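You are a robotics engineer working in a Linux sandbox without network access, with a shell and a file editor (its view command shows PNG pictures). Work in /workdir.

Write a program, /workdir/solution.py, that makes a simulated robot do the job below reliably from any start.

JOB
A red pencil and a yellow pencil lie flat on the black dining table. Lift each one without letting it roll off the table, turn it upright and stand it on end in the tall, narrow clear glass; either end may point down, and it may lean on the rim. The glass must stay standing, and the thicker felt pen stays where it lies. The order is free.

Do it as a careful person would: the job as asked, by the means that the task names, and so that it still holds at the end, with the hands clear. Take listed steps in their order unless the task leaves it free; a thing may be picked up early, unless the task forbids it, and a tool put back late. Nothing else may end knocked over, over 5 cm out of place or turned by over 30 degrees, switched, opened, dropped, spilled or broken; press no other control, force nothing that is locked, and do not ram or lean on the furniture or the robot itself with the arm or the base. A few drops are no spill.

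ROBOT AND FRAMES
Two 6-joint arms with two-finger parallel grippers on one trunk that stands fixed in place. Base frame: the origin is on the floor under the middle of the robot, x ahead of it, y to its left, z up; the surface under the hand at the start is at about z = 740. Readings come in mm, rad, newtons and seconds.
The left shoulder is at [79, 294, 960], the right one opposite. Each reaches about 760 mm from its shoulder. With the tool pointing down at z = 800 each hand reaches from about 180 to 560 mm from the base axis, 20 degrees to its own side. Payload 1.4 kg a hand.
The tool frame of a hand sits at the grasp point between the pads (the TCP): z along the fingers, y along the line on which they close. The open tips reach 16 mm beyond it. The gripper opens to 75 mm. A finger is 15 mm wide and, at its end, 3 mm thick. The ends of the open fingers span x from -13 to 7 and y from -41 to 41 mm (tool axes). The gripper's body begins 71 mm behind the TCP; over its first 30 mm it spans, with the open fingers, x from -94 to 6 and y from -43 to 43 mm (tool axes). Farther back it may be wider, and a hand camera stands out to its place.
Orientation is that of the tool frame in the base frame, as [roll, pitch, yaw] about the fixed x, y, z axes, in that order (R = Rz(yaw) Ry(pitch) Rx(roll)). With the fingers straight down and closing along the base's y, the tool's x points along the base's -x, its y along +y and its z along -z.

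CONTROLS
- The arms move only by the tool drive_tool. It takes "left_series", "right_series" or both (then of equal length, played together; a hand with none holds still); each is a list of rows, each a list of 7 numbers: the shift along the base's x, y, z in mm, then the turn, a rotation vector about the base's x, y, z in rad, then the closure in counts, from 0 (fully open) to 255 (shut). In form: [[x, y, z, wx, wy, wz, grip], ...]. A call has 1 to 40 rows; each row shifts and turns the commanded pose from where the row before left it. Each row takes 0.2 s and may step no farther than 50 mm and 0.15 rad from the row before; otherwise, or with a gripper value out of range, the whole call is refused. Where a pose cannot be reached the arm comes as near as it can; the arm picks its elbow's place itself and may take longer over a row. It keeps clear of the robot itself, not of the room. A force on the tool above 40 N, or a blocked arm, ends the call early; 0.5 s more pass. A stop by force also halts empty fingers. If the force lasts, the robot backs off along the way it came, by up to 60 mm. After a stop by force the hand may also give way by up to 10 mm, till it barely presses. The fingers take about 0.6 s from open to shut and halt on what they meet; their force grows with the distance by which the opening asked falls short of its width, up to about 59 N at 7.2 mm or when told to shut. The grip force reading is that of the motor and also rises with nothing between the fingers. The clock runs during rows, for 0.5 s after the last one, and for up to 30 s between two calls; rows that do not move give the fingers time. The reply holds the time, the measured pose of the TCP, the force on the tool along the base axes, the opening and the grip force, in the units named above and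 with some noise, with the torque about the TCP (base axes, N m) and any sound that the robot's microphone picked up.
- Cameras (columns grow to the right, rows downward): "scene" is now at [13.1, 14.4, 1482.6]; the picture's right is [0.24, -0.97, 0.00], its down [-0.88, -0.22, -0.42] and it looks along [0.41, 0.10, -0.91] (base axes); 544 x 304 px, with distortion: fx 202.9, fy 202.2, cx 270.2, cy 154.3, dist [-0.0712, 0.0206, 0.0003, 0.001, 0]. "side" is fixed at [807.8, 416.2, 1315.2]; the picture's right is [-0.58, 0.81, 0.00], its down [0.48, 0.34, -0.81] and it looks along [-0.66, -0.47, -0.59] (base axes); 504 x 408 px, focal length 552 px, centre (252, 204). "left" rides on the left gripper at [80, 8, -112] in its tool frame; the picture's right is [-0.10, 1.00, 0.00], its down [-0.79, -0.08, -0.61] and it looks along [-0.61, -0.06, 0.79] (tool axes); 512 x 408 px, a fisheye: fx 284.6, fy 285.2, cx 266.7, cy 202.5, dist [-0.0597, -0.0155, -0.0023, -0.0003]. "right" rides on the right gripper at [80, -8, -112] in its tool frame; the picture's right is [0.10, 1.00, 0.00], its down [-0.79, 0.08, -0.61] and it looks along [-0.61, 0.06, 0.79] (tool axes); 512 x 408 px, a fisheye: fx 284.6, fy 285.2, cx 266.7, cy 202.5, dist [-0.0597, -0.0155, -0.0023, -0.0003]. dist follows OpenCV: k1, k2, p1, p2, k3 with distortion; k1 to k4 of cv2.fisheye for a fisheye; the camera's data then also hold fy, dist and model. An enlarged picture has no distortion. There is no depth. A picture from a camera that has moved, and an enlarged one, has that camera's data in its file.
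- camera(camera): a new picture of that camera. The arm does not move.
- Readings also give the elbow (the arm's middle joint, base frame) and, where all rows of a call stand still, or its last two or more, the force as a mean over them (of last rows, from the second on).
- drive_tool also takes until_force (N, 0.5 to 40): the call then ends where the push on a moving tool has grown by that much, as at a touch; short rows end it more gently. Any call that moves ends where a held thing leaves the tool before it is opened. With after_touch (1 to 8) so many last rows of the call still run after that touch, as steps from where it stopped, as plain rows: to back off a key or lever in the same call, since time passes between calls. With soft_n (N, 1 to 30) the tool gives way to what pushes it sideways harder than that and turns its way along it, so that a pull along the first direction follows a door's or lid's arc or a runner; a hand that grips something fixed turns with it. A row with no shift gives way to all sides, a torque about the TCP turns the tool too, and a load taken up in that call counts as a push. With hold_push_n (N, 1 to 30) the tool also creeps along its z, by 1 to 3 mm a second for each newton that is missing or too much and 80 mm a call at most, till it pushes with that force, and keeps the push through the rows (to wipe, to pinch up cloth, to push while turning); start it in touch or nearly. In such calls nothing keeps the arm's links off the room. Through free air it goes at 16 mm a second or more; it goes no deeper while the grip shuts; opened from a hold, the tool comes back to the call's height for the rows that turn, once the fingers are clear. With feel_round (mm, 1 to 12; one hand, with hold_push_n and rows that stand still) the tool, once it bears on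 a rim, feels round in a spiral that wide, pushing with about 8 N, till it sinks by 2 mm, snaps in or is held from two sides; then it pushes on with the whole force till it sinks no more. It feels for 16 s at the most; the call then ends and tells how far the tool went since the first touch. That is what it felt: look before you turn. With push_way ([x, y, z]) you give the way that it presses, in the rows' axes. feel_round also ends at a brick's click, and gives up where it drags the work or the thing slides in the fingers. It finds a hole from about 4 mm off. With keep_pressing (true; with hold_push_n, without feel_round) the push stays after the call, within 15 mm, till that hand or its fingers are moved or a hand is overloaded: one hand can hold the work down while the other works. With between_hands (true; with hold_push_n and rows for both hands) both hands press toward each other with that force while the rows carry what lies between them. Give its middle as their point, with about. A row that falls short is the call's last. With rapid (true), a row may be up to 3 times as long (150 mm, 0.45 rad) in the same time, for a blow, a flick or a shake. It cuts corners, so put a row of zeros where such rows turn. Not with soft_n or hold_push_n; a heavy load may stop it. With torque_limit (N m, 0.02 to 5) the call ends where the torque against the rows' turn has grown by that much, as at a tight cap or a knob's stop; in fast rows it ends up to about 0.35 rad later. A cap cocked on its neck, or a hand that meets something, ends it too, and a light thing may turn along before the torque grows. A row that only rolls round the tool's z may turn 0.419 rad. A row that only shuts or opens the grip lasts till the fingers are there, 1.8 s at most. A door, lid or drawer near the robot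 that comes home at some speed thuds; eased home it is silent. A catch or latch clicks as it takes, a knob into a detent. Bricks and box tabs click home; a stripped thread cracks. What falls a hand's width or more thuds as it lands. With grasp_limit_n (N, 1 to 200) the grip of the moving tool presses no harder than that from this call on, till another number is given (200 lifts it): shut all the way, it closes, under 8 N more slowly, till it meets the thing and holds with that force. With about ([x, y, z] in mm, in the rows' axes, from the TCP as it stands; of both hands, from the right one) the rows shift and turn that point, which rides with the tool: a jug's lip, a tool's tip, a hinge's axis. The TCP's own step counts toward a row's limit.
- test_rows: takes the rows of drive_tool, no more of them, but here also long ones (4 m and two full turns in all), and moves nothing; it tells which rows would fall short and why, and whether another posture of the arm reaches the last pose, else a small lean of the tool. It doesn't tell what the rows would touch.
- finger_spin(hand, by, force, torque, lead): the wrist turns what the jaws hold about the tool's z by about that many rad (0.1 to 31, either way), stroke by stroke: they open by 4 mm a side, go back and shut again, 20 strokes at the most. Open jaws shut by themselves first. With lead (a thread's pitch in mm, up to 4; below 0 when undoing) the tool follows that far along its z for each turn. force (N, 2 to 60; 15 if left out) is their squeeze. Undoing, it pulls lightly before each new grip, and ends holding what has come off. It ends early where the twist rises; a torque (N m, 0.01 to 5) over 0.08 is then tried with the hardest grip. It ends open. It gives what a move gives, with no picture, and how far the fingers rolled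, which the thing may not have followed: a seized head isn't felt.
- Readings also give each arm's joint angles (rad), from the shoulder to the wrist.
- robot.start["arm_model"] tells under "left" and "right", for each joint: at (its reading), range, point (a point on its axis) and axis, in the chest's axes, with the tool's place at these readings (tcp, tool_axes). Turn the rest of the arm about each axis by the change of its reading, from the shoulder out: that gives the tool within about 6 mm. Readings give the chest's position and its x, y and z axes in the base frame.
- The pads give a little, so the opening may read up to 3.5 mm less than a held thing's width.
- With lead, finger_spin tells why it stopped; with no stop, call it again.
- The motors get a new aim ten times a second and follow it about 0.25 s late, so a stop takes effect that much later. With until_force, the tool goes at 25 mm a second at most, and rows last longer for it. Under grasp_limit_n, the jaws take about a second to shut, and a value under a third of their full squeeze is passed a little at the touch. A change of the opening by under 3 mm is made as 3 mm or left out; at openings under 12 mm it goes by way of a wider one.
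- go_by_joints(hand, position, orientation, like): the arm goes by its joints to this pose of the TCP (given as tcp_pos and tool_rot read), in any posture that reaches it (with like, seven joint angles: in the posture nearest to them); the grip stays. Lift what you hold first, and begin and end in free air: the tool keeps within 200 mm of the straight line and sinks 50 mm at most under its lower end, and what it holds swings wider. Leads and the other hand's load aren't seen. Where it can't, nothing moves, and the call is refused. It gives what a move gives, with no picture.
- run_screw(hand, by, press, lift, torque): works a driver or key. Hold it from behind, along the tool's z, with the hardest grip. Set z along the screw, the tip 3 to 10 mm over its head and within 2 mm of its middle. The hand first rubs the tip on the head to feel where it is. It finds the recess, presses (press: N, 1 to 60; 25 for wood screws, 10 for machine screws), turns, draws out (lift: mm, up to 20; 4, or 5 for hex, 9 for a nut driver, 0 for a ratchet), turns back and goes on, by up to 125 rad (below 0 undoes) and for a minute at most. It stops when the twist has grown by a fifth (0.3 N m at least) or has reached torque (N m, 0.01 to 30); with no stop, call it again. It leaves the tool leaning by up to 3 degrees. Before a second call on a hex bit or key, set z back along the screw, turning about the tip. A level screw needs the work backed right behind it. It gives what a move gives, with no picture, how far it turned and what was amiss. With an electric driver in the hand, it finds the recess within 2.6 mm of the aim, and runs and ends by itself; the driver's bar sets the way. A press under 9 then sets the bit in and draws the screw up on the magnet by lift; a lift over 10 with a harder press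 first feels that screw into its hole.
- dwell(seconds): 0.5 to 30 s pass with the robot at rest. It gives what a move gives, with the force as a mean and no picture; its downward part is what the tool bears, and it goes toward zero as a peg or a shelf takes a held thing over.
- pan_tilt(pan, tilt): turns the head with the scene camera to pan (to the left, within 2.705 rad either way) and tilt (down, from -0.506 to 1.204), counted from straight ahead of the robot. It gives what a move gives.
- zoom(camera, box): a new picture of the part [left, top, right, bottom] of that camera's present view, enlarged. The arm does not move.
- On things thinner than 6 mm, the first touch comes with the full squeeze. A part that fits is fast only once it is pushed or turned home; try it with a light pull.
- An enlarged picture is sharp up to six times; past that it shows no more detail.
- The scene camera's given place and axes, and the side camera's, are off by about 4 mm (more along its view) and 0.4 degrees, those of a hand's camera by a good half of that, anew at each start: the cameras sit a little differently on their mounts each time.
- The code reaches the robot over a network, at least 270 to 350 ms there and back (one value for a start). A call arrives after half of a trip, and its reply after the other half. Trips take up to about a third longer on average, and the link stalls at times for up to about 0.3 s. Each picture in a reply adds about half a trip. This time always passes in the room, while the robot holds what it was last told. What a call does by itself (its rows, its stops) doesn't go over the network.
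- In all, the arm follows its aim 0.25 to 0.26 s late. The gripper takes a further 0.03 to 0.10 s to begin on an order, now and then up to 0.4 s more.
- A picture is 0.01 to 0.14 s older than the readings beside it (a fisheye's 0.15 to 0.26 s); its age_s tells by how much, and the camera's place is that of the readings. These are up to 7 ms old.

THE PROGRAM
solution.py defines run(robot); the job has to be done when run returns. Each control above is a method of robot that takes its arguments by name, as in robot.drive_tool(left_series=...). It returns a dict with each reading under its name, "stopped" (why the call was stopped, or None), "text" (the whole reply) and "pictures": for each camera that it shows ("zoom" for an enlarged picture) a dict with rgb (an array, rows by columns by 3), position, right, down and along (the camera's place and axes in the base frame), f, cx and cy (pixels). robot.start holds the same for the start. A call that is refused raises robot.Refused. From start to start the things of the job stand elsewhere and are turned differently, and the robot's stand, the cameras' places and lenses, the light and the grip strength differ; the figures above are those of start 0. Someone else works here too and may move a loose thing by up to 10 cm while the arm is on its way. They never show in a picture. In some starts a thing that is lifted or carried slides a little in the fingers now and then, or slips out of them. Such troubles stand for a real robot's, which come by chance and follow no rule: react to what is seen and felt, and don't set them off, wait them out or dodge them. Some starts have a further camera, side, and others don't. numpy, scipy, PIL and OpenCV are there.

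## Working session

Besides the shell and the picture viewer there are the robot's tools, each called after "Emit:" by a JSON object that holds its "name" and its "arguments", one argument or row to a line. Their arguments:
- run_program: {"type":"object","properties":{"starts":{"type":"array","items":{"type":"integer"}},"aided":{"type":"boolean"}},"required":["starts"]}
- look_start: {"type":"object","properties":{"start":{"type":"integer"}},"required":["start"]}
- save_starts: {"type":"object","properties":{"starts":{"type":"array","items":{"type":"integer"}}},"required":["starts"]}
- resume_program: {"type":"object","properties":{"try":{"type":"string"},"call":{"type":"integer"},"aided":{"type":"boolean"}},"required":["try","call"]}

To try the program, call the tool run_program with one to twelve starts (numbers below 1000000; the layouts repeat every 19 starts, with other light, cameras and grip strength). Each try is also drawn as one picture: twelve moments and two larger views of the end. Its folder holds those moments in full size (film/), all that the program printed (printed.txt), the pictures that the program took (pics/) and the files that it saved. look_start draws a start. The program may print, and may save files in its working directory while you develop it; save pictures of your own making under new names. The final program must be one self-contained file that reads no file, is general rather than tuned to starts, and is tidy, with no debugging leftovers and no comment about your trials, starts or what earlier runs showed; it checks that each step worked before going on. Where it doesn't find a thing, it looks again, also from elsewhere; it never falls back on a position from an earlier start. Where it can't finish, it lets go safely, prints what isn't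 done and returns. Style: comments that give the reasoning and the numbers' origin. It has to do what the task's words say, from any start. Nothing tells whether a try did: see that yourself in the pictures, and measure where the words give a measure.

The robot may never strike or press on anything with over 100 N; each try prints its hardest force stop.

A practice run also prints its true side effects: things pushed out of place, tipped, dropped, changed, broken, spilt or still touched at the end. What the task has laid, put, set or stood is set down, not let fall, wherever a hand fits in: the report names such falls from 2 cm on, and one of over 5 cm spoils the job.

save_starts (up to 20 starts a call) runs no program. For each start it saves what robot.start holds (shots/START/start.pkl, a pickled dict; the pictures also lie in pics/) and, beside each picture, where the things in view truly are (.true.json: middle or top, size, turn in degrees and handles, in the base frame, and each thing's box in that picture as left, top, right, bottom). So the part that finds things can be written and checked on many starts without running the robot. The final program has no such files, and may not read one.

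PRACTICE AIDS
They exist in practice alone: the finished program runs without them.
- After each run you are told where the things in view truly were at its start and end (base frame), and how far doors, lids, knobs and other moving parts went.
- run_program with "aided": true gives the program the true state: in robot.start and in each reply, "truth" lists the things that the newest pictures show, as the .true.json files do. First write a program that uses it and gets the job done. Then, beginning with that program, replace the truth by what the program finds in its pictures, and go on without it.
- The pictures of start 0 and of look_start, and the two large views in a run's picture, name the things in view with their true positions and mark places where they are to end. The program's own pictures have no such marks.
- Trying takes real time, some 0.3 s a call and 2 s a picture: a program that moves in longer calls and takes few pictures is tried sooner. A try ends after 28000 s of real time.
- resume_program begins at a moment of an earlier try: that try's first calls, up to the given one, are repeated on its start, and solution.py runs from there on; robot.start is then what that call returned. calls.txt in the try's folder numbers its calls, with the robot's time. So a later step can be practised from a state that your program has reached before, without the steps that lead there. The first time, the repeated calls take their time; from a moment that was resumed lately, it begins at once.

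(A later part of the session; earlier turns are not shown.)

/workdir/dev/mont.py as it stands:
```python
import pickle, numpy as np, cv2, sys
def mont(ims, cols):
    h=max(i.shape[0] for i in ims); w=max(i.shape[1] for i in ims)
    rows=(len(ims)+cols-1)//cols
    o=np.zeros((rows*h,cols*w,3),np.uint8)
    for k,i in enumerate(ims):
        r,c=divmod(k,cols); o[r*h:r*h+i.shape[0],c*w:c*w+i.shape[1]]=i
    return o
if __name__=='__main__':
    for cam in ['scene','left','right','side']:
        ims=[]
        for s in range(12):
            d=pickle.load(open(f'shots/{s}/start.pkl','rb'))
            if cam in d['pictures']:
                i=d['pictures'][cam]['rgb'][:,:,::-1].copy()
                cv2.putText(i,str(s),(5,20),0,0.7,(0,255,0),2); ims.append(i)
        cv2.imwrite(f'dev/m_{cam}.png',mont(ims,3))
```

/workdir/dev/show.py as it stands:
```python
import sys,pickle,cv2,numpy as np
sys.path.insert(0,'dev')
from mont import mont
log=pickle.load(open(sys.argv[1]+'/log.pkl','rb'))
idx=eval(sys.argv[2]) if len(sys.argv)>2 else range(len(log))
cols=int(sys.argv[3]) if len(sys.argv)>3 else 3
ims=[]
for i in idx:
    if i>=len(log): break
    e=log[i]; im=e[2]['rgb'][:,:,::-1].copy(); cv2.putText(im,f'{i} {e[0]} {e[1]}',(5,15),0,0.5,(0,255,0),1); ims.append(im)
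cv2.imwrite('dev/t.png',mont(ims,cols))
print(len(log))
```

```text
truly, at the start (base frame, mm): coloured pencil middle [420.0, 165.0, 744.0], turned -90.0 degrees; tall glass top [562.0, 19.0, 749.0], turned -176.0 degrees; coloured pencil middle [420.0, -175.0, 744.0], turned -90.0 degrees; tall glass middle [562.0, 19.0, 810.0], turned -176.0 degrees; felt pen middle [590.0, -155.0, 746.0], turned -90.0 degrees; backpack middle [550.0, 389.0, 622.0]
truly, at the end (base frame, mm): coloured pencil middle [557.0, 37.0, 829.0], turned -40.0 degrees; tall glass top [562.0, 19.0, 749.0], turned -177.0 degrees; coloured pencil middle [565.0, 19.0, 829.0], turned 49.0 degrees; felt pen middle [590.0, -155.0, 746.0], turned -90.0 degrees; tall glass middle [562.0, 19.0, 810.0], turned -177.0 degrees
.2  230.95 957.02] err [-2.5   0.55 -6.12] [-0.59  0.86 -0.02] None F [-4.1, -1.8, -3.0] w 6.5 46.5 t 90.1
move left [ 526.7    94.7  1054.62] err [0.4  1.   1.08] [0.03 0.21 0.55] None F [-3.8, 1.2, -0.6] w 6.5 46.9 t 96.1
beside {'name': 'coloured pencil', 'centre': [531.0, 86.0, 985.0], 'size': [160.0, 8.0, 7.0], 'yaw': -151.0, 'tilt': 90, 'foot_top_z': [905.0, 1065.0]} pred [532.69  83.53 987.05] [562.  19. 810.]
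move left [ 556.28   41.26 1054.62] err [-0.38  1.64  1.48] [ 0.08 -0.47 -0.26] None F [-4.9, 1.9, -0.8] w 6.5 47.0 t 99.0
above {'name': 'coloured pencil', 'centre': [560.0, 33.0, 985.0], 'size': [160.0, 8.0, 7.0], 'yaw': 14.0, 'tilt': 90, 'foot_top_z': [905.0, 1065.0]} pred [562.13  30.72 987.51] [562.  19. 810.]
move left [ 557.68   38.46 1054.62] err [0.22 2.74 2.48] [ 0.08 -0.62 -0.17] None F [-5.3, 1.6, -1.3] w 6.5 46.9 t 101.5
above2 {'name': 'coloured pencil', 'centre': [563.0, 32.0, 986.0], 'size': [160.0, 8.0, 7.0], 'yaw': 14.0, 'tilt': 90, 'foot_top_z': [906.0, 1066.0]} pred [564.32  29.03 988.52] [562.  19. 810.]
move left [557.68  38.46 974.62] err [1.82 1.14 7.88] [ 0.01 -0.74 -0.23] None F [1.3, 0.7, 1.5] w 6.5 46.6 t 104.5
half {'name': 'coloured pencil', 'centre': [564.0, 31.0, 912.0], 'size': [160.0, 8.0, 7.0], 'yaw': 10.0, 'tilt': 90, 'foot_top_z': [832.0, 992.0]} pred [566.05  27.33 913.95] [562.  19. 810.]
move left [557.68  38.46 895.62] err [2.52 0.84 7.58] [ 0.03 -0.64 -0.17] None F [-0.1, 0.6, 1.9] w 6.5 47.0 t 108.3
low {'name': 'coloured pencil', 'centre': [565.0, 30.0, 833.0], 'size': [160.0, 8.0, 7.0], 'yaw': 28.0, 'tilt': 90, 'foot_top_z': [753.0, 913.0]} pred [566.64  27.06 834.64] [562.  19. 810.]
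move left [557.68  38.46 895.62] err [2.62 1.24 6.78] [ 0.07 -0.59 -0.16] None F [0.2, 0.4, 2.4] w 19.4 0.0 t 111.6
open {'name': 'coloured pencil', 'centre': [562.0, 29.0, 829.0], 'size': [160.0, 8.0, 7.0], 'yaw': 27.0, 'tilt': 90, 'foot_top_z': [749.0, 909.0]} pred [566.69  27.51 833.82] [562.  19. 810.]
move left [532.33  92.83 945.62] err [ 2.97 -2.13 -3.02] [0.13 0.13 0.03] None F [3.2, -1.4, -1.2] w 19.4 0.1 t 114.9
move left [ 300.  300. 1000.] err [-2.2 -2.8  0.2] [-0.49  0.   -0.89] None F [-2.6, -0.3, -1.5] w 19.4 0.1 t 118.9
[{'name': 'coloured pencil', 'centre': [557.0, 37.0, 829.0], 'size': [160.0, 8.0, 7.0], 'yaw': -40.0, 'tilt': 97, 'foot_top_z': [749.0, 909.0]}, {'name': 'coloured pencil', 'centre': [565.0, 19.0, 829.0], 'size': [160.0, 8.0, 7.0], 'yaw': 49.0, 'tilt': 90, 'foot_top_z': [749.0, 909.0]}]

start 109: the program ran to its end; ended at 113 s after 80 calls; force stops 0; side effects: none; picture: runs/005_start109/film.png
truly, at the start (base frame, mm): coloured pencil middle [420.0, 165.0, 744.0], turned -90.0 degrees; tall glass top [432.0, 21.0, 749.0], turned -177.0 degrees; coloured pencil middle [420.0, -175.0, 744.0], turned -90.0 degrees; tall glass middle [432.0, 21.0, 810.0], turned -177.0 degrees; felt pen middle [590.0, -155.0, 746.0], turned -90.0 degrees
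truly, at the end (base frame, mm): coloured pencil middle [436.0, 39.0, 829.0], turned -90.0 degrees; tall glass top [432.0, 21.0, 749.0], turned -177.0 degrees; coloured pencil middle [395.0, -229.0, 744.0], turned -86.0 degrees; tall glass middle [432.0, 21.0, 810.0], turned -177.0 degrees; felt pen middle [590.0, -155.0, 746.0], turned -90.0 degrees
rr [-1.1   0.25 -4.82] [-0.53  0.86  0.04] None F [-0.3, 0.8, -1.2] w 6.2 23.9 t 85.6
move left [ 396.7    96.7  1054.62] err [ 0.7   3.7  -4.22] [0.   0.89 0.69] None F [-1.7, 0.7, -1.2] w 6.2 23.6 t 91.5
beside {'name': 'coloured pencil', 'centre': [401.0, 91.0, 970.0], 'size': [160.0, 8.0, 7.0], 'yaw': -156.0, 'tilt': 92, 'foot_top_z': [889.0, 1050.0]} pred [402.2   88.21 981.69] [432.  21. 810.]
move left [ 426.28   43.26 1054.62] err [-0.58  3.14 -2.72] [ 0.23  0.05 -0.21] None F [-4.4, 1.9, -1.2] w 6.2 24.5 t 94.1
above {'name': 'coloured pencil', 'centre': [431.0, 39.0, 969.0], 'size': [160.0, 8.0, 7.0], 'yaw': -166.0, 'tilt': 91, 'foot_top_z': [889.0, 1049.0]} pred [431.31  34.4  983.22] [432.  21. 810.]
move left [ 426.98   37.66 1054.62] err [-0.38  3.14 -3.12] [ 0.35  0.19 -0.21] None F [-1.9, 2.1, -2.0] w 6.2 24.3 t 96.3
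above2 {'name': 'coloured pencil', 'centre': [432.0, 34.0, 969.0], 'size': [160.0, 8.0, 7.0], 'yaw': -170.0, 'tilt': 91, 'foot_top_z': [888.0, 1049.0]} pred [432.04  28.95 982.78] [432.  21. 810.]
move left [426.98  37.66 974.62] err [2.22 0.74 5.88] [-0.01 -0.69 -0.11] None F [-0.3, -0.7, 1.6] w 6.2 23.9 t 99.0
half {'name': 'coloured pencil', 'centre': [436.0, 31.0, 898.0], 'size': [160.0, 8.0, 7.0], 'yaw': -153.0, 'tilt': 91, 'foot_top_z': [817.0, 978.0]} pred [435.71  26.12 911.95] [432.  21. 810.]
move left [426.98  37.66 909.62] err [3.52 0.24 5.08] [-0.03 -0.65 -0.11] None F [0.3, 0.7, 2.0] w 6.2 24.0 t 102.4
low {'name': 'coloured pencil', 'centre': [438.0, 30.0, 832.0], 'size': [160.0, 8.0, 7.0], 'yaw': -154.0, 'tilt': 91, 'foot_top_z': [752.0, 912.0]} pred [436.97  25.6  846.15] [432.  21. 810.]
move left [426.98  37.66 909.62] err [3.42 0.24 4.58] [ 0.05 -0.54 -0.21] None F [-0.9, 0.0, 1.5] w 19.2 0.1 t 105.3
open {'name': 'coloured pencil', 'centre': [440.0, 32.0, 829.0], 'size': [160.0, 8.0, 7.0], 'yaw': -152.0, 'tilt': 92, 'foot_top_z': [749.0, 909.0]} pred [436.71  25.68 845.62] [432.  21. 810.]
move left [401.63  92.03 959.62] err [ 2.87 -0.63 -0.02] [-0.    0.01  0.2 ] None F [5.6, -1.1, -1.0] w 19.2 0.1 t 108.5
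move left [ 300.  300. 1000.] err [ 0.1 -0.3 -0.3] [-0.49 -0.05 -0.89] None F [-3.8, -1.4, -2.3] w 19.2 0.1 t 112.3
[{'name': 'coloured pencil', 'centre': [436.0, 39.0, 829.0], 'size': [160.0, 8.0, 7.0], 'yaw': -90.0, 'tilt': 97, 'foot_top_z': [749.0, 909.0]}, {'name': 'coloured pencil', 'centre': [395.0, -229.0, 744.0], 'size': [160.0, 8.0, 7.0], 'yaw': -86.0, 'tilt': 0, 'foot_top_z': [740.0, 747.0]}]

start 110: the program ran to its end; ended at 119 s after 80 calls; force stops 0; side effects: none; picture: runs/005_start110/film.png
truly, at the start (base frame, mm): coloured pencil middle [470.0, 165.0, 744.0], turned -90.0 degrees; tall glass top [540.0, -5.0, 749.0], turned -90.0 degrees; coloured pencil middle [470.0, -175.0, 744.0], turned -90.0 degrees; tall glass middle [540.0, -5.0, 810.0], turned -90.0 degrees; felt pen middle [640.0, -155.0, 746.0], turned -90.0 degrees
truly, at the end (base frame, mm): coloured pencil middle [545.0, -13.0, 826.0], turned 101.0 degrees; tall glass top [540.0, -5.0, 749.0], turned -90.0 degrees; coloured pencil middle [429.0, -86.0, 744.0], turned -91.0 degrees; tall glass middle [540.0, -5.0, 810.0], turned -90.0 degrees; felt pen middle [640.0, -155.0, 746.0], turned -90.0 degrees
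7.5  231.55 957.02] err [-1.    0.35 -6.72] [-0.3   1.08  0.21] None F [0.0, 0.4, -1.8] w 6.9 23.4 t 90.3
move left [ 504.7    70.7  1054.62] err [ 0.5   3.1  -0.02] [0.05 0.16 0.61] None F [-8.0, 1.1, -3.0] w 6.9 23.9 t 96.2
beside {'name': 'coloured pencil', 'centre': [514.0, 65.0, 969.0], 'size': [160.0, 8.0, 7.0], 'yaw': 146.0, 'tilt': 87, 'foot_top_z': [889.0, 1050.0]} pred [510.85  61.66 985.95] [540.  -5. 810.]
move left [ 534.28   17.26 1054.62] err [1.12 2.24 4.18] [-0.18 -0.88 -0.3 ] None F [-4.9, 2.9, -1.4] w 6.9 23.6 t 99.0
above {'name': 'coloured pencil', 'centre': [546.0, 12.0, 972.0], 'size': [160.0, 8.0, 7.0], 'yaw': 131.0, 'tilt': 87, 'foot_top_z': [892.0, 1052.0]} pred [542.11   7.   990.31] [540.  -5. 810.]
move left [ 530.08   12.36 1054.62] err [3.02 1.54 4.28] [-0.02 -0.66 -0.34] None F [2.1, 0.6, 1.1] w 6.9 23.3 t 101.4
above2 {'name': 'coloured pencil', 'centre': [544.0, 7.0, 971.0], 'size': [160.0, 8.0, 7.0], 'yaw': 132.0, 'tilt': 87, 'foot_top_z': [891.0, 1051.0]} pred [539.53   1.58 990.35] [540.  -5. 810.]
move left [530.08  12.36 974.62] err [1.12 1.74 6.78] [-0.02 -0.66 -0.28] None F [0.3, 0.4, 2.2] w 6.9 23.7 t 104.3
half {'name': 'coloured pencil', 'centre': [542.0, 7.0, 894.0], 'size': [160.0, 8.0, 7.0], 'yaw': 132.0, 'tilt': 87, 'foot_top_z': [814.0, 974.0]} pred [537.65   1.79 912.85] [540.  -5. 810.]
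move left [530.08  12.36 913.62] err [1.52 0.34 7.68] [-0.12 -0.72 -0.28] None F [0.0, 1.2, 2.6] w 6.9 23.2 t 108.0
low {'name': 'coloured pencil', 'centre': [543.0, 7.0, 834.0], 'size': [160.0, 8.0, 7.0], 'yaw': 131.0, 'tilt': 87, 'foot_top_z': [754.0, 914.0]} pred [538.11   0.27 852.78] [540.  -5. 810.]
move left [530.08  12.36 913.62] err [1.42 0.64 6.78] [-0.16 -0.77 -0.06] None F [1.3, 0.4, 1.8] w 18.8 0.1 t 111.2
open {'name': 'coloured pencil', 'centre': [545.0, -13.0, 826.0], 'size': [160.0, 8.0, 7.0], 'yaw': 101.0, 'tilt': 74, 'foot_top_z': [748.0, 904.0]} pred [538.12   0.54 851.89] [540.  -5. 810.]
move left [504.73  66.73 963.62] err [ 2.77 -1.43 -1.82] [-0.1  -0.05  0.24] None F [4.5, -3.0, -2.0] w 18.8 0.0 t 114.6
move left [ 300.  300. 1000.] err [ 0. -1.  0.] [-0.26  0.12 -0.61] None F [-3.3, -0.5, -2.1] w 18.8 0.0 t 118.5
[{'name': 'coloured pencil', 'centre': [545.0, -13.0, 826.0], 'size': [160.0, 8.0, 7.0], 'yaw': 101.0, 'tilt': 74, 'foot_top_z': [748.0, 904.0]}, {'name': 'coloured pencil', 'centre': [429.0, -86.0, 744.0], 'size': [160.0, 8.0, 7.0], 'yaw': -91.0, 'tilt': 0, 'foot_top_z': [740.0, 747.0]}]

start 111: the program ran to its end; ended at 118 s after 80 calls; force stops 0; side effects: none; picture: runs/005_start111/film.png
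truly, at the start (base frame, mm): coloured pencil middle [420.0, 165.0, 744.0], turned -90.0 degrees; tall glass top [490.0, -5.0, 749.0], turned -90.0 degrees; coloured pencil middle [420.0, -175.0, 744.0], turned -90.0 degrees; tall glass middle [490.0, -5.0, 810.0], turned -90.0 degrees; felt pen middle [590.0, -155.0, 746.0], turned -90.0 degrees
truly, at the end (base frame, mm): coloured pencil middle [490.0, -15.0, 826.0], turned 92.0 degrees; tall glass top [490.0, -5.0, 749.0], turned -90.0 degrees; coloured pencil middle [504.0, -3.0, 828.0], turned 26.0 degrees; tall glass middle [490.0, -5.0, 810.0], turned -90.0 degrees; felt pen middle [590.0, -155.0, 746.0], turned -90.0 degrees
9.95 957.02] err [-3.2   0.25 -2.82] [-0.36  0.97  0.35] None F [0.3, -0.3, -2.0] w 6.1 26.7 t 88.5
move left [ 454.7    70.7  1054.62] err [-0.2   3.5  -1.62] [0.09 0.72 0.38] None F [-4.1, 0.9, -1.4] w 6.1 26.8 t 94.4
beside {'name': 'coloured pencil', 'centre': [461.0, 66.0, 971.0], 'size': [160.0, 8.0, 7.0], 'yaw': 159.0, 'tilt': 88, 'foot_top_z': [891.0, 1052.0]} pred [459.43  62.09 984.29] [490.  -5. 810.]
move left [ 484.28   17.26 1054.62] err [-0.98  3.54 -0.22] [ 0.12  0.15 -0.32] None F [-5.0, 2.0, -1.5] w 6.1 26.6 t 97.3
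above {'name': 'coloured pencil', 'centre': [491.0, 14.0, 972.0], 'size': [160.0, 8.0, 7.0], 'yaw': 149.0, 'tilt': 88, 'foot_top_z': [892.0, 1052.0]} pred [488.77   8.66 985.74] [490.  -5. 810.]
move left [ 483.58   10.96 1054.62] err [-1.78  2.74 -2.12] [ 0.25  0.41 -0.41] None F [-4.0, 1.6, -0.8] w 6.1 26.3 t 99.8
above2 {'name': 'coloured pencil', 'centre': [489.0, 7.0, 970.0], 'size': [160.0, 8.0, 7.0], 'yaw': 148.0, 'tilt': 88, 'foot_top_z': [890.0, 1050.0]} pred [486.94   1.7  983.78] [490.  -5. 810.]
move left [483.58  10.96 974.62] err [2.12 1.14 5.78] [-0.1  -0.47 -0.31] None F [-0.1, 0.1, 1.7] w 6.1 26.3 t 102.7
half {'name': 'coloured pencil', 'centre': [494.0, 5.0, 898.0], 'size': [160.0, 8.0, 7.0], 'yaw': 146.0, 'tilt': 88, 'foot_top_z': [818.0, 978.0]} pred [491.92  -0.31 911.85] [490.  -5. 810.]
move left [483.58  10.96 909.62] err [2.42 2.24 7.28] [-0.04 -0.33 -0.24] None F [0.2, -0.2, 1.6] w 6.1 26.9 t 106.4
low {'name': 'coloured pencil', 'centre': [494.0, 5.0, 834.0], 'size': [160.0, 8.0, 7.0], 'yaw': 146.0, 'tilt': 88, 'foot_top_z': [754.0, 915.0]} pred [492.06   0.87 848.32] [490.  -5. 810.]
move left [483.58  10.96 909.62] err [2.22 2.04 7.08] [-0.1  -0.33 -0.24] None F [-0.4, 0.7, 2.2] w 19.0 0.1 t 109.8
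open {'name': 'coloured pencil', 'centre': [504.0, -3.0, 828.0], 'size': [160.0, 8.0, 7.0], 'yaw': 26.0, 'tilt': 85, 'foot_top_z': [749.0, 908.0]} pred [491.86   0.6  848.13] [490.  -5. 810.]
move left [458.23  65.33 959.62] err [ 2.57 -1.13  0.28] [-0.16  0.33 -0.05] None F [3.5, -1.4, -0.9] w 19.0 0.1 t 113.0
move left [ 300.  300. 1000.] err [1.6 2.9 0.9] [-0.21  0.12 -0.49] None F [-2.6, -0.1, -2.0] w 19.0 0.1 t 116.9
[{'name': 'coloured pencil', 'centre': [490.0, -15.0, 826.0], 'size': [160.0, 8.0, 7.0], 'yaw': 92.0, 'tilt': 75, 'foot_top_z': [748.0, 905.0]}, {'name': 'coloured pencil', 'centre': [504.0, -3.0, 828.0], 'size': [160.0, 8.0, 7.0], 'yaw': 26.0, 'tilt': 85, 'foot_top_z': [749.0, 908.0]}]

start 112: the program ran to its end; ended at 112 s after 80 calls; force stops 0; side effects: none; picture: runs/005_start112/film.png
truly, at the start (base frame, mm): coloured pencil middle [470.0, 165.0, 744.0], turned -90.0 degrees; tall glass top [540.0, -5.0, 749.0], turned -90.0 degrees; coloured pencil middle [470.0, -175.0, 744.0], turned -90.0 degrees; tall glass middle [540.0, -5.0, 810.0], turned -90.0 degrees; felt pen middle [640.0, -155.0, 746.0], turned -90.0 degrees; backpack middle [600.0, 389.0, 622.0]
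truly, at the end (base frame, mm): coloured pencil middle [547.0, -13.0, 827.0], turned 104.0 degrees; tall glass top [540.0, -5.0, 749.0], turned -90.0 degrees; coloured pencil middle [534.0, -16.0, 828.0], turned -129.0 degrees; tall glass middle [540.0, -5.0, 810.0], turned -90.0 degrees; felt pen middle [640.0, -155.0, 746.0], turned -90.0 degrees
 [-2.4   0.25 -7.42] [-0.41  0.97  0.01] None F [0.4, -0.1, -3.7] w 6.5 47.2 t 84.2
move left [ 504.7    70.7  1054.62] err [-2.3   2.9  -0.92] [0.04 0.44 0.58] None F [-4.9, 0.8, -1.0] w 6.5 47.1 t 90.1
beside {'name': 'coloured pencil', 'centre': [508.0, 65.0, 977.0], 'size': [160.0, 8.0, 7.0], 'yaw': 168.0, 'tilt': 89, 'foot_top_z': [897.0, 1057.0]} pred [507.71  61.45 985.03] [540.  -5. 810.]
move left [ 534.28   17.26 1054.62] err [-2.48  2.34  2.98] [-0.03 -0.63 -0.16] None F [-4.9, 2.6, -1.7] w 6.5 47.5 t 92.7
above {'name': 'coloured pencil', 'centre': [540.0, 11.0, 980.0], 'size': [160.0, 8.0, 7.0], 'yaw': 138.0, 'tilt': 89, 'foot_top_z': [900.0, 1060.0]} pred [538.24   7.29 989.05] [540.  -5. 810.]
move left [ 534.28   13.06 1054.62] err [-2.58  3.74  0.98] [-0.05 -0.45 -0.14] None F [-2.2, 0.8, -1.0] w 6.5 46.4 t 95.0
above2 {'name': 'coloured pencil', 'centre': [540.0, 9.0, 978.0], 'size': [160.0, 8.0, 7.0], 'yaw': 142.0, 'tilt': 89, 'foot_top_z': [898.0, 1058.0]} pred [537.93   4.47 987.03] [540.  -5. 810.]
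move left [534.28  13.06 974.62] err [-0.18  1.44  7.18] [-0.18 -0.88 -0.18] None F [-1.1, 0.4, 1.9] w 6.5 47.4 t 97.7
half {'name': 'coloured pencil', 'centre': [542.0, 7.0, 905.0], 'size': [160.0, 8.0, 7.0], 'yaw': 128.0, 'tilt': 89, 'foot_top_z': [824.0, 985.0]} pred [540.83   2.01 913.31] [540.  -5. 810.]
move left [534.28  13.06 902.62] err [0.12 0.74 7.48] [-0.09 -0.8  -0.18] None F [-0.7, 0.7, 2.0] w 6.5 47.7 t 101.2
low {'name': 'coloured pencil', 'centre': [543.0, 6.0, 833.0], 'size': [160.0, 8.0, 7.0], 'yaw': 130.0, 'tilt': 89, 'foot_top_z': [753.0, 913.0]} pred [541.03   1.42 841.58] [540.  -5. 810.]
move left [534.28  13.06 902.62] err [-0.18  1.04  6.98] [-0.08 -0.83 -0.07] None F [0.5, 0.0, 1.1] w 19.5 0.0 t 104.2
open {'name': 'coloured pencil', 'centre': [534.0, -16.0, 828.0], 'size': [160.0, 8.0, 7.0], 'yaw': -129.0, 'tilt': 103, 'foot_top_z': [749.0, 907.0]} pred [540.79   1.74 841.08] [540.  -5. 810.]
move left [508.93  67.43 952.62] err [-0.03 -2.23 -2.72] [-0.    0.01 -0.04] None F [4.2, -1.1, -1.5] w 19.5 0.1 t 107.3
move left [ 300.  300. 1000.] err [-1.9 -1.8  0.4] [-0.38 -0.05 -0.72] None F [-1.1, -0.9, -1.0] w 19.5 0.0 t 111.1
[{'name': 'coloured pencil', 'centre': [547.0, -13.0, 827.0], 'size': [160.0, 8.0, 7.0], 'yaw': 104.0, 'tilt': 75, 'foot_top_z': [748.0, 905.0]}, {'name': 'coloured pencil', 'centre': [534.0, -16.0, 828.0], 'size': [160.0, 8.0, 7.0], 'yaw': -129.0, 'tilt': 103, 'foot_top_z': [749.0, 907.0]}]
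```

```bash
cd /workdir; cat > dev/t3.py <<'E'
import sys; sys.path.insert(0,'dev')
from lib0 import *
import glob
al=np.radians(75)
for s in range(101,113):
    log=pickle.load(open(f'runs/005_start{s}/log.pkl','rb'))
    print(s,open(f'runs/005_start{s}/printed.txt').read().split('\n')[2], 'f',log[0][2]['f'])
    hand='right'
    for tag,c,p,r,tr in log:
        if c in('left','right'): hand=c
        if tag in('shut','lift','beside','low') and (c in('left','right') or tag=='low'):
            P=np.array(r[hand+'_tcp_pos']);R=Rot.from_euler('xyz',r[hand+'_tool_rot']).as_matrix()
            ps=[t for t in tr if t['name']=='coloured pencil']
            if not ps: continue
            t=min(ps,key=lambda t:np.linalg.norm(np.array(t['centre'])-P-R@[60,0,30]))
            print('   ',hand,tag,'tcpz %.1f'%P[2],'w',r[hand+'_gripper_width'],'c in tool',(np.array(t['centre'])-P)@R,t['yaw'],t['tilt'],t['foot_top_z'])
E
python3 dev/t3.py; python3 dev/show.py runs/005_start106 "range(3,21)" 5
```

```text
101 ['scene', 'right', 'left', 'side'] f 215.0
    right shut tcpz 757.7 w 6.6 c in tool [49.73 -2.16 28.73] -89.0 1 [740.0, 749.0]
    right lift tcpz 783.8 w 6.6 c in tool [49.89 -2.69 29.45] -89.0 2 [765.0, 772.0]
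    right beside tcpz 1040.1 w 7.0 c in tool [ 72.21 -10.83  27.68] 36.0 87 [883.0, 1043.0]
    right low tcpz 912.3 w 6.6 c in tool [ 72.99 -12.59  26.61] 61.0 87 [754.0, 915.0]
    right low tcpz 912.3 w 6.6 c in tool [ 72.99 -12.59  26.61] 61.0 87 [754.0, 915.0]
    left shut tcpz 757.6 w 6.6 c in tool [61.44  3.88 31.63] -92.0 3 [740.0, 748.0]
    left lift tcpz 783.4 w 6.6 c in tool [60.6   3.24 33.07] -92.0 1 [764.0, 772.0]
    left beside tcpz 1052.7 w 6.6 c in tool [67.89  7.73 34.75] 139.0 89 [898.0, 1058.0]
    left low tcpz 907.2 w 5.9 c in tool [68.97  9.38 37.52] -36.0 90 [751.0, 911.0]
    left low tcpz 907.2 w 5.9 c in tool [68.97  9.38 37.52] -36.0 90 [751.0, 911.0]
102 ['scene', 'right', 'left', 'side'] f 213.1
    right shut tcpz 756.0 w 0.0 c in tool [ 97.02 -45.9   36.7 ] -90.0 0 [740.0, 747.0]
    right lift tcpz 780.8 w 0.0 c in tool [ 88.53 -30.73  62.74] -90.0 0 [740.0, 747.0]
    right beside tcpz 1043.8 w 0.0 c in tool [312.86   9.93  -7.78] -90.0 0 [740.0, 747.0]
    right low tcpz 1040.7 w 0.0 c in tool [286.37 109.72  78.83] -90.0 0 [740.0, 747.0]
    right low tcpz 1040.7 w 0.0 c in tool [286.37 109.72  78.83] -90.0 0 [740.0, 747.0]
    left shut tcpz 757.1 w 6.5 c in tool [64.08  5.38 31.27] -92.0 6 [740.0, 748.0]
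    left lift tcpz 780.8 w 6.5 c in tool [63.06  4.98 32.81] -93.0 5 [762.0, 770.0]
    left beside tcpz 1052.2 w 6.5 c in tool [69.08  6.94 32.  ] 92.0 88 [897.0, 1057.0]
    left low tcpz 908.6 w 6.5 c in tool [68.97  6.74 31.26] 55.0 89 [754.0, 914.0]
    left low tcpz 908.6 w 6.5 c in tool [68.97  6.74 31.26] 55.0 89 [754.0, 914.0]
103 ['scene', 'right', 'left', 'side'] f 228.7
    right shut tcpz 753.7 w 6.1 c in tool [51.61 -5.05 23.36] -87.0 26 [739.0, 752.0]
    right lift tcpz 783.7 w 6.1 c in tool [52.81 -5.37 23.64] -87.0 27 [769.0, 781.0]
    right beside tcpz 1011.2 w 0.0 c in tool [ 306.97  -58.35 -102.67] -85.0 180 [740.0, 747.0]
    right low tcpz 1016.2 w 0.0 c in tool [ 313.6    33.17 -105.36] -85.0 180 [740.0, 747.0]
    right low tcpz 1016.2 w 0.0 c in tool [ 313.6    33.17 -105.36] -85.0 180 [740.0, 747.0]
    left shut tcpz 756.5 w 6.4 c in tool [63.59  0.58 30.17] -90.0 8 [740.0, 752.0]
    left lift tcpz 780.3 w 6.4 c in tool [63.22  1.03 30.71] -90.0 8 [763.0, 772.0]
    left beside tcpz 1048.8 w 5.8 c in tool [59.46 -0.45 31.73] 60.0 90 [902.0, 1063.0]
    left low tcpz 899.7 w 5.8 c in tool [59.46  0.37 31.84] 37.0 91 [753.0, 914.0]
    left low tcpz 899.7 w 5.8 c in tool [59.46  0.37 31.84] 38.0 91 [753.0, 914.0]
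104 ['scene', 'right', 'left', 'side'] f 267.1
    right shut tcpz 757.8 w 0.0 c in tool [ 95.39 -52.26  38.31] -90.0 0 [740.0, 747.0]
    right lift tcpz 782.2 w 0.0 c in tool [ 85.97 -37.71  64.36] -90.0 0 [740.0, 747.0]
    right beside tcpz 1041.6 w 0.0 c in tool [310.92  26.39  -8.23] -90.0 0 [740.0, 747.0]
    right low tcpz 1041.4 w 0.0 c in tool [286.88 138.16  81.55] -90.0 0 [740.0, 747.0]
    right low tcpz 1041.4 w 0.0 c in tool [286.88 138.16  81.55] -90.0 0 [740.0, 747.0]
    left shut tcpz 753.2 w 6.8 c in tool [64.23 -9.09 27.09] -86.0 2 [740.0, 748.0]
    left lift tcpz 780.5 w 6.8 c in tool [63.79 -8.7  26.88] -86.0 0 [767.0, 775.0]
    left beside tcpz 1052.0 w 6.8 c in tool [ 53.01 -11.76  26.37] -95.0 93 [914.0, 1074.0]
    left low tcpz 890.8 w 6.8 c in tool [ 52.29 -13.01  28.22] -82.0 94 [753.0, 913.0]
    left low tcpz 890.8 w 6.8 c in tool [ 52.29 -13.01  28.22] -82.0 94 [753.0, 913.0]
105 ['scene', 'right', 'left', 'side'] f 217.3
    right shut tcpz 756.0 w 6.5 c in tool [51.43  2.02 26.29] -91.0 0 [740.0, 748.0]
    right lift tcpz 779.6 w 6.5 c in tool [52.74  1.41 27.23] -91.0 2 [763.0, 771.0]
    right beside tcpz 1040.1 w 6.5 c in tool [47.56  4.89 23.78] -115.0 90 [908.0, 1068.0]
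    right low tcpz 884.6 w 6.5 c in tool [47.57  6.88 25.67] -154.0 91 [752.0, 912.0]
    right low tcpz 884.6 w 6.5 c in tool [47.57  6.88 25.67] -154.0 91 [752.0, 912.0]
    left shut tcpz 757.4 w 6.8 c in tool [63.48  6.12 30.61] -93.0 5 [740.0, 749.0]
    left lift tcpz 779.4 w 6.8 c in tool [62.92  5.63 31.88] -93.0 3 [761.0, 770.0]
    left beside tcpz 1053.2 w 6.8 c in tool [71.94  8.38 33.35] 86.0 88 [895.0, 1055.0]
    left low tcpz 911.1 w 6.8 c in tool [73.37  9.16 32.57] 62.0 88 [752.0, 912.0]
    left low tcpz 911.1 w 6.8 c in tool [73.37  9.16 32.57] 62.0 88 [752.0, 912.0]
106 ['scene', 'right', 'left', 'side'] f 216.2
    right shut tcpz 761.2 w 6.2 c in tool [50.8  -2.22 31.91] -89.0 23 [740.0, 749.0]
    right lift tcpz 781.6 w 6.2 c in tool [49.92 -2.61 33.23] -89.0 21 [758.0, 768.0]
    right beside tcpz 1041.2 w 6.2 c in tool [ 76.25 -12.5   32.61] 38.0 85 [879.0, 1039.0]
    right low tcpz 917.9 w 6.2 c in tool [ 79.16 -15.32  29.83] 54.0 84 [754.0, 914.0]
    right low tcpz 917.9 w 6.2 c in tool [ 79.16 -15.32  29.83] 54.0 84 [754.0, 914.0]
    left shut tcpz 756.6 w 7.0 c in tool [62.31  0.34 30.46] -90.0 0 [740.0, 748.0]
    left lift tcpz 780.2 w 7.0 c in tool [62.85  0.25 31.39] -91.0 3 [763.0, 771.0]
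    left beside tcpz 1054.4 w 6.7 c in tool [69.45  1.63 31.89] 155.0 88 [899.0, 1059.0]
    left low tcpz 912.3 w 5.9 c in tool [61.12  5.12 54.24] -62.0 107 [762.0, 917.0]
    left low tcpz 912.3 w 5.9 c in tool [61.12  5.12 54.24] -62.0 107 [762.0, 917.0]
107 ['scene', 'right', 'left', 'side'] f 232.8
    right shut tcpz 756.7 w 0.0 c in tool [120.83  -2.51  47.49] -90.0 0 [740.0, 747.0]
    right lift tcpz 782.6 w 0.0 c in tool [113.25  -1.37  71.96] -90.0 0 [740.0, 747.0]
    right beside tcpz 1043.5 w 0.0 c in tool [313.86  89.5  -12.59] -90.0 0 [740.0, 747.0]
    right low tcpz 1043.2 w 0.0 c in tool [284.58 233.75  86.14] -90.0 0 [740.0, 747.0]
    right low tcpz 1043.2 w 0.0 c in tool [284.58 233.75  86.14] -90.0 0 [740.0, 747.0]
    left shut tcpz 759.5 w 6.1 c in tool [62.11  4.81 33.58] -92.0 31 [739.0, 749.0]
    left lift tcpz 781.9 w 6.1 c in tool [61.13  4.27 33.78] -92.0 31 [761.0, 771.0]
    left beside tcpz 1055.8 w 6.1 c in tool [56.46  2.61 27.95] 52.0 91 [913.0, 1074.0]
    left low tcpz 894.6 w 6.1 c in tool [54.67  1.77 30.47] 39.0 92 [754.0, 914.0]
    left low tcpz 894.6 w 6.1 c in tool [54.67  1.77 30.47] 39.0 92 [754.0, 914.0]
108 ['scene', 'right', 'left', 'side'] f 235.6
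    right shut tcpz 754.9 w 6.8 c in tool [52.15  2.38 25.69] -91.0 0 [740.0, 748.0]
    right lift tcpz 780.7 w 6.8 c in tool [53.07  2.66 25.69] -91.0 1 [765.0, 774.0]
    right beside tcpz 1042.4 w 6.8 c in tool [54.71  0.77 25.27] -64.0 91 [903.0, 1063.0]
    right low tcpz 892.4 w 6.8 c in tool [55.95  0.28 24.82] -100.0 91 [752.0, 912.0]
    right low tcpz 892.4 w 6.8 c in tool [55.95  0.28 24.82] -99.0 91 [752.0, 912.0]
    left shut tcpz 755.3 w 6.5 c in tool [62.15 -0.82 28.04] -90.0 1 [740.0, 749.0]
    left lift tcpz 781.9 w 6.5 c in tool [62.88 -0.68 29.89] -90.0 2 [766.0, 775.0]
    left beside tcpz 1055.7 w 6.5 c in tool [65.54 -0.45 28.51] -152.0 90 [905.0, 1065.0]
    left low tcpz 903.2 w 6.5 c in tool [65.22 -0.28 27.99] 28.0 90 [753.0, 913.0]
    left low tcpz 903.2 w 6.5 c in tool [65.22 -0.28 27.99] 29.0 90 [753.0, 913.0]
109 ['scene', 'right', 'left', 'side'] f 251.6
    right shut tcpz 750.7 w 0.0 c in tool [  0.93 -22.2    7.17] -86.0 0 [740.0, 747.0]
    right lift tcpz 780.6 w 0.0 c in tool [ -7.39 -17.34  36.19] -86.0 0 [740.0, 747.0]
    right beside tcpz 1041.4 w 0.0 c in tool [327.37 -75.38 -71.99] -86.0 0 [740.0, 747.0]
    right low tcpz 1045.5 w 0.0 c in tool [327.5  -23.65 -56.39] -86.0 0 [740.0, 747.0]
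    right low tcpz 1045.5 w 0.0 c in tool [327.5  -23.65 -56.39] -86.0 0 [740.0, 747.0]
    left shut tcpz 756.1 w 6.2 c in tool [63.78 -3.31 30.27] -89.0 31 [739.0, 750.0]
    left lift tcpz 782.7 w 6.2 c in tool [63.77 -3.19 30.86] -89.0 29 [765.0, 775.0]
    left beside tcpz 1050.4 w 6.2 c in tool [74.86  0.29 31.  ] -156.0 92 [889.0, 1050.0]
    left low tcpz 914.7 w 6.2 c in tool [77.4   2.65 30.98] -154.0 91 [752.0, 912.0]
    left low tcpz 914.7 w 6.2 c in tool [77.4   2.65 30.98] -154.0 91 [751.0, 912.0]
110 ['scene', 'right', 'left', 'side'] f 272.6
    right shut tcpz 758.8 w 0.0 c in tool [136.59 -48.03  50.68] -91.0 0 [740.0, 747.0]
    right lift tcpz 780.5 w 0.0 c in tool [127.66 -34.09  73.23] -91.0 0 [740.0, 747.0]
    right beside tcpz 1043.7 w 0.0 c in tool [298.32  63.58  44.65] -91.0 0 [740.0, 747.0]
    right low tcpz 1044.5 w 0.0 c in tool [275.84 179.1  132.1 ] -90.0 0 [740.0, 747.0]
    right low tcpz 1044.5 w 0.0 c in tool [275.84 179.1  132.1 ] -90.0 0 [740.0, 747.0]
    left shut tcpz 759.2 w 6.9 c in tool [63.51  1.71 32.87] -90.0 3 [740.0, 748.0]
    left lift tcpz 780.5 w 6.9 c in tool [63.06  1.34 34.38] -90.0 0 [760.0, 768.0]
    left beside tcpz 1054.6 w 6.9 c in tool [79.57  4.32 33.65] 145.0 87 [889.0, 1050.0]
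    left low tcpz 921.3 w 6.9 c in tool [82.06  7.06 31.63] 131.0 87 [754.0, 914.0]
    left low tcpz 921.3 w 6.9 c in tool [82.06  7.06 31.63] 131.0 87 [754.0, 914.0]
111 ['scene', 'right', 'left', 'side'] f 205.2
    right shut tcpz 761.6 w 6.1 c in tool [49.43  0.34 32.39] -91.0 24 [740.0, 749.0]
    right lift tcpz 781.8 w 6.1 c in tool [48.7   0.4  33.84] -91.0 21 [757.0, 768.0]
    right beside tcpz 1041.2 w 6.1 c in tool [69.48 -5.1  30.93] 32.0 86 [886.0, 1046.0]
    right low tcpz 908.5 w 6.1 c in tool [70.42 -4.95 29.36] 41.0 86 [752.0, 913.0]
    right low tcpz 908.5 w 6.1 c in tool [71.39 -4.94 29.61] 41.0 86 [752.0, 913.0]
    left shut tcpz 759.6 w 6.1 c in tool [62.27 -0.65 33.59] -89.0 24 [740.0, 749.0]
    left lift tcpz 782.2 w 6.1 c in tool [61.49 -0.58 34.93] -89.0 22 [760.0, 770.0]
    left beside tcpz 1053.0 w 6.1 c in tool [76.33  3.24 31.58] 159.0 88 [891.0, 1052.0]
    left low tcpz 916.9 w 6.1 c in tool [77.4   3.41 31.65] 146.0 88 [754.0, 915.0]
    left low tcpz 916.9 w 6.1 c in tool [77.4   3.41 31.65] 146.0 88 [754.0, 915.0]
112 ['scene', 'right', 'left', 'side'] f 272.7
    right shut tcpz 756.3 w 6.8 c in tool [51.92  0.75 26.54] -90.0 1 [740.0, 748.0]
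    right lift tcpz 780.0 w 6.8 c in tool [51.95  0.36 26.35] -90.0 2 [764.0, 771.0]
    right beside tcpz 1043.1 w 6.8 c in tool [45.36  2.58 24.01] 156.0 90 [913.0, 1073.0]
    right low tcpz 881.3 w 6.8 c in tool [45.03  4.82 26.32] 170.0 91 [751.0, 912.0]
    right low tcpz 881.3 w 6.8 c in tool [45.03  4.82 26.32] 170.0 91 [751.0, 911.0]
    left shut tcpz 756.8 w 6.5 c in tool [63.81 -0.37 30.6 ] -90.0 1 [740.0, 749.0]
    left lift tcpz 779.8 w 6.5 c in tool [63.89 -0.29 30.89] -90.0 1 [762.0, 771.0]
    left beside tcpz 1053.7 w 6.5 c in tool [71.33  1.85 29.96] 168.0 89 [897.0, 1058.0]
    left low tcpz 910.1 w 6.5 c in tool [71.97  3.61 29.77] 130.0 89 [753.0, 913.0]
    left low tcpz 910.1 w 6.5 c in tool [71.97  3.61 29.77] 130.0 89 [753.0, 913.0]
39
```

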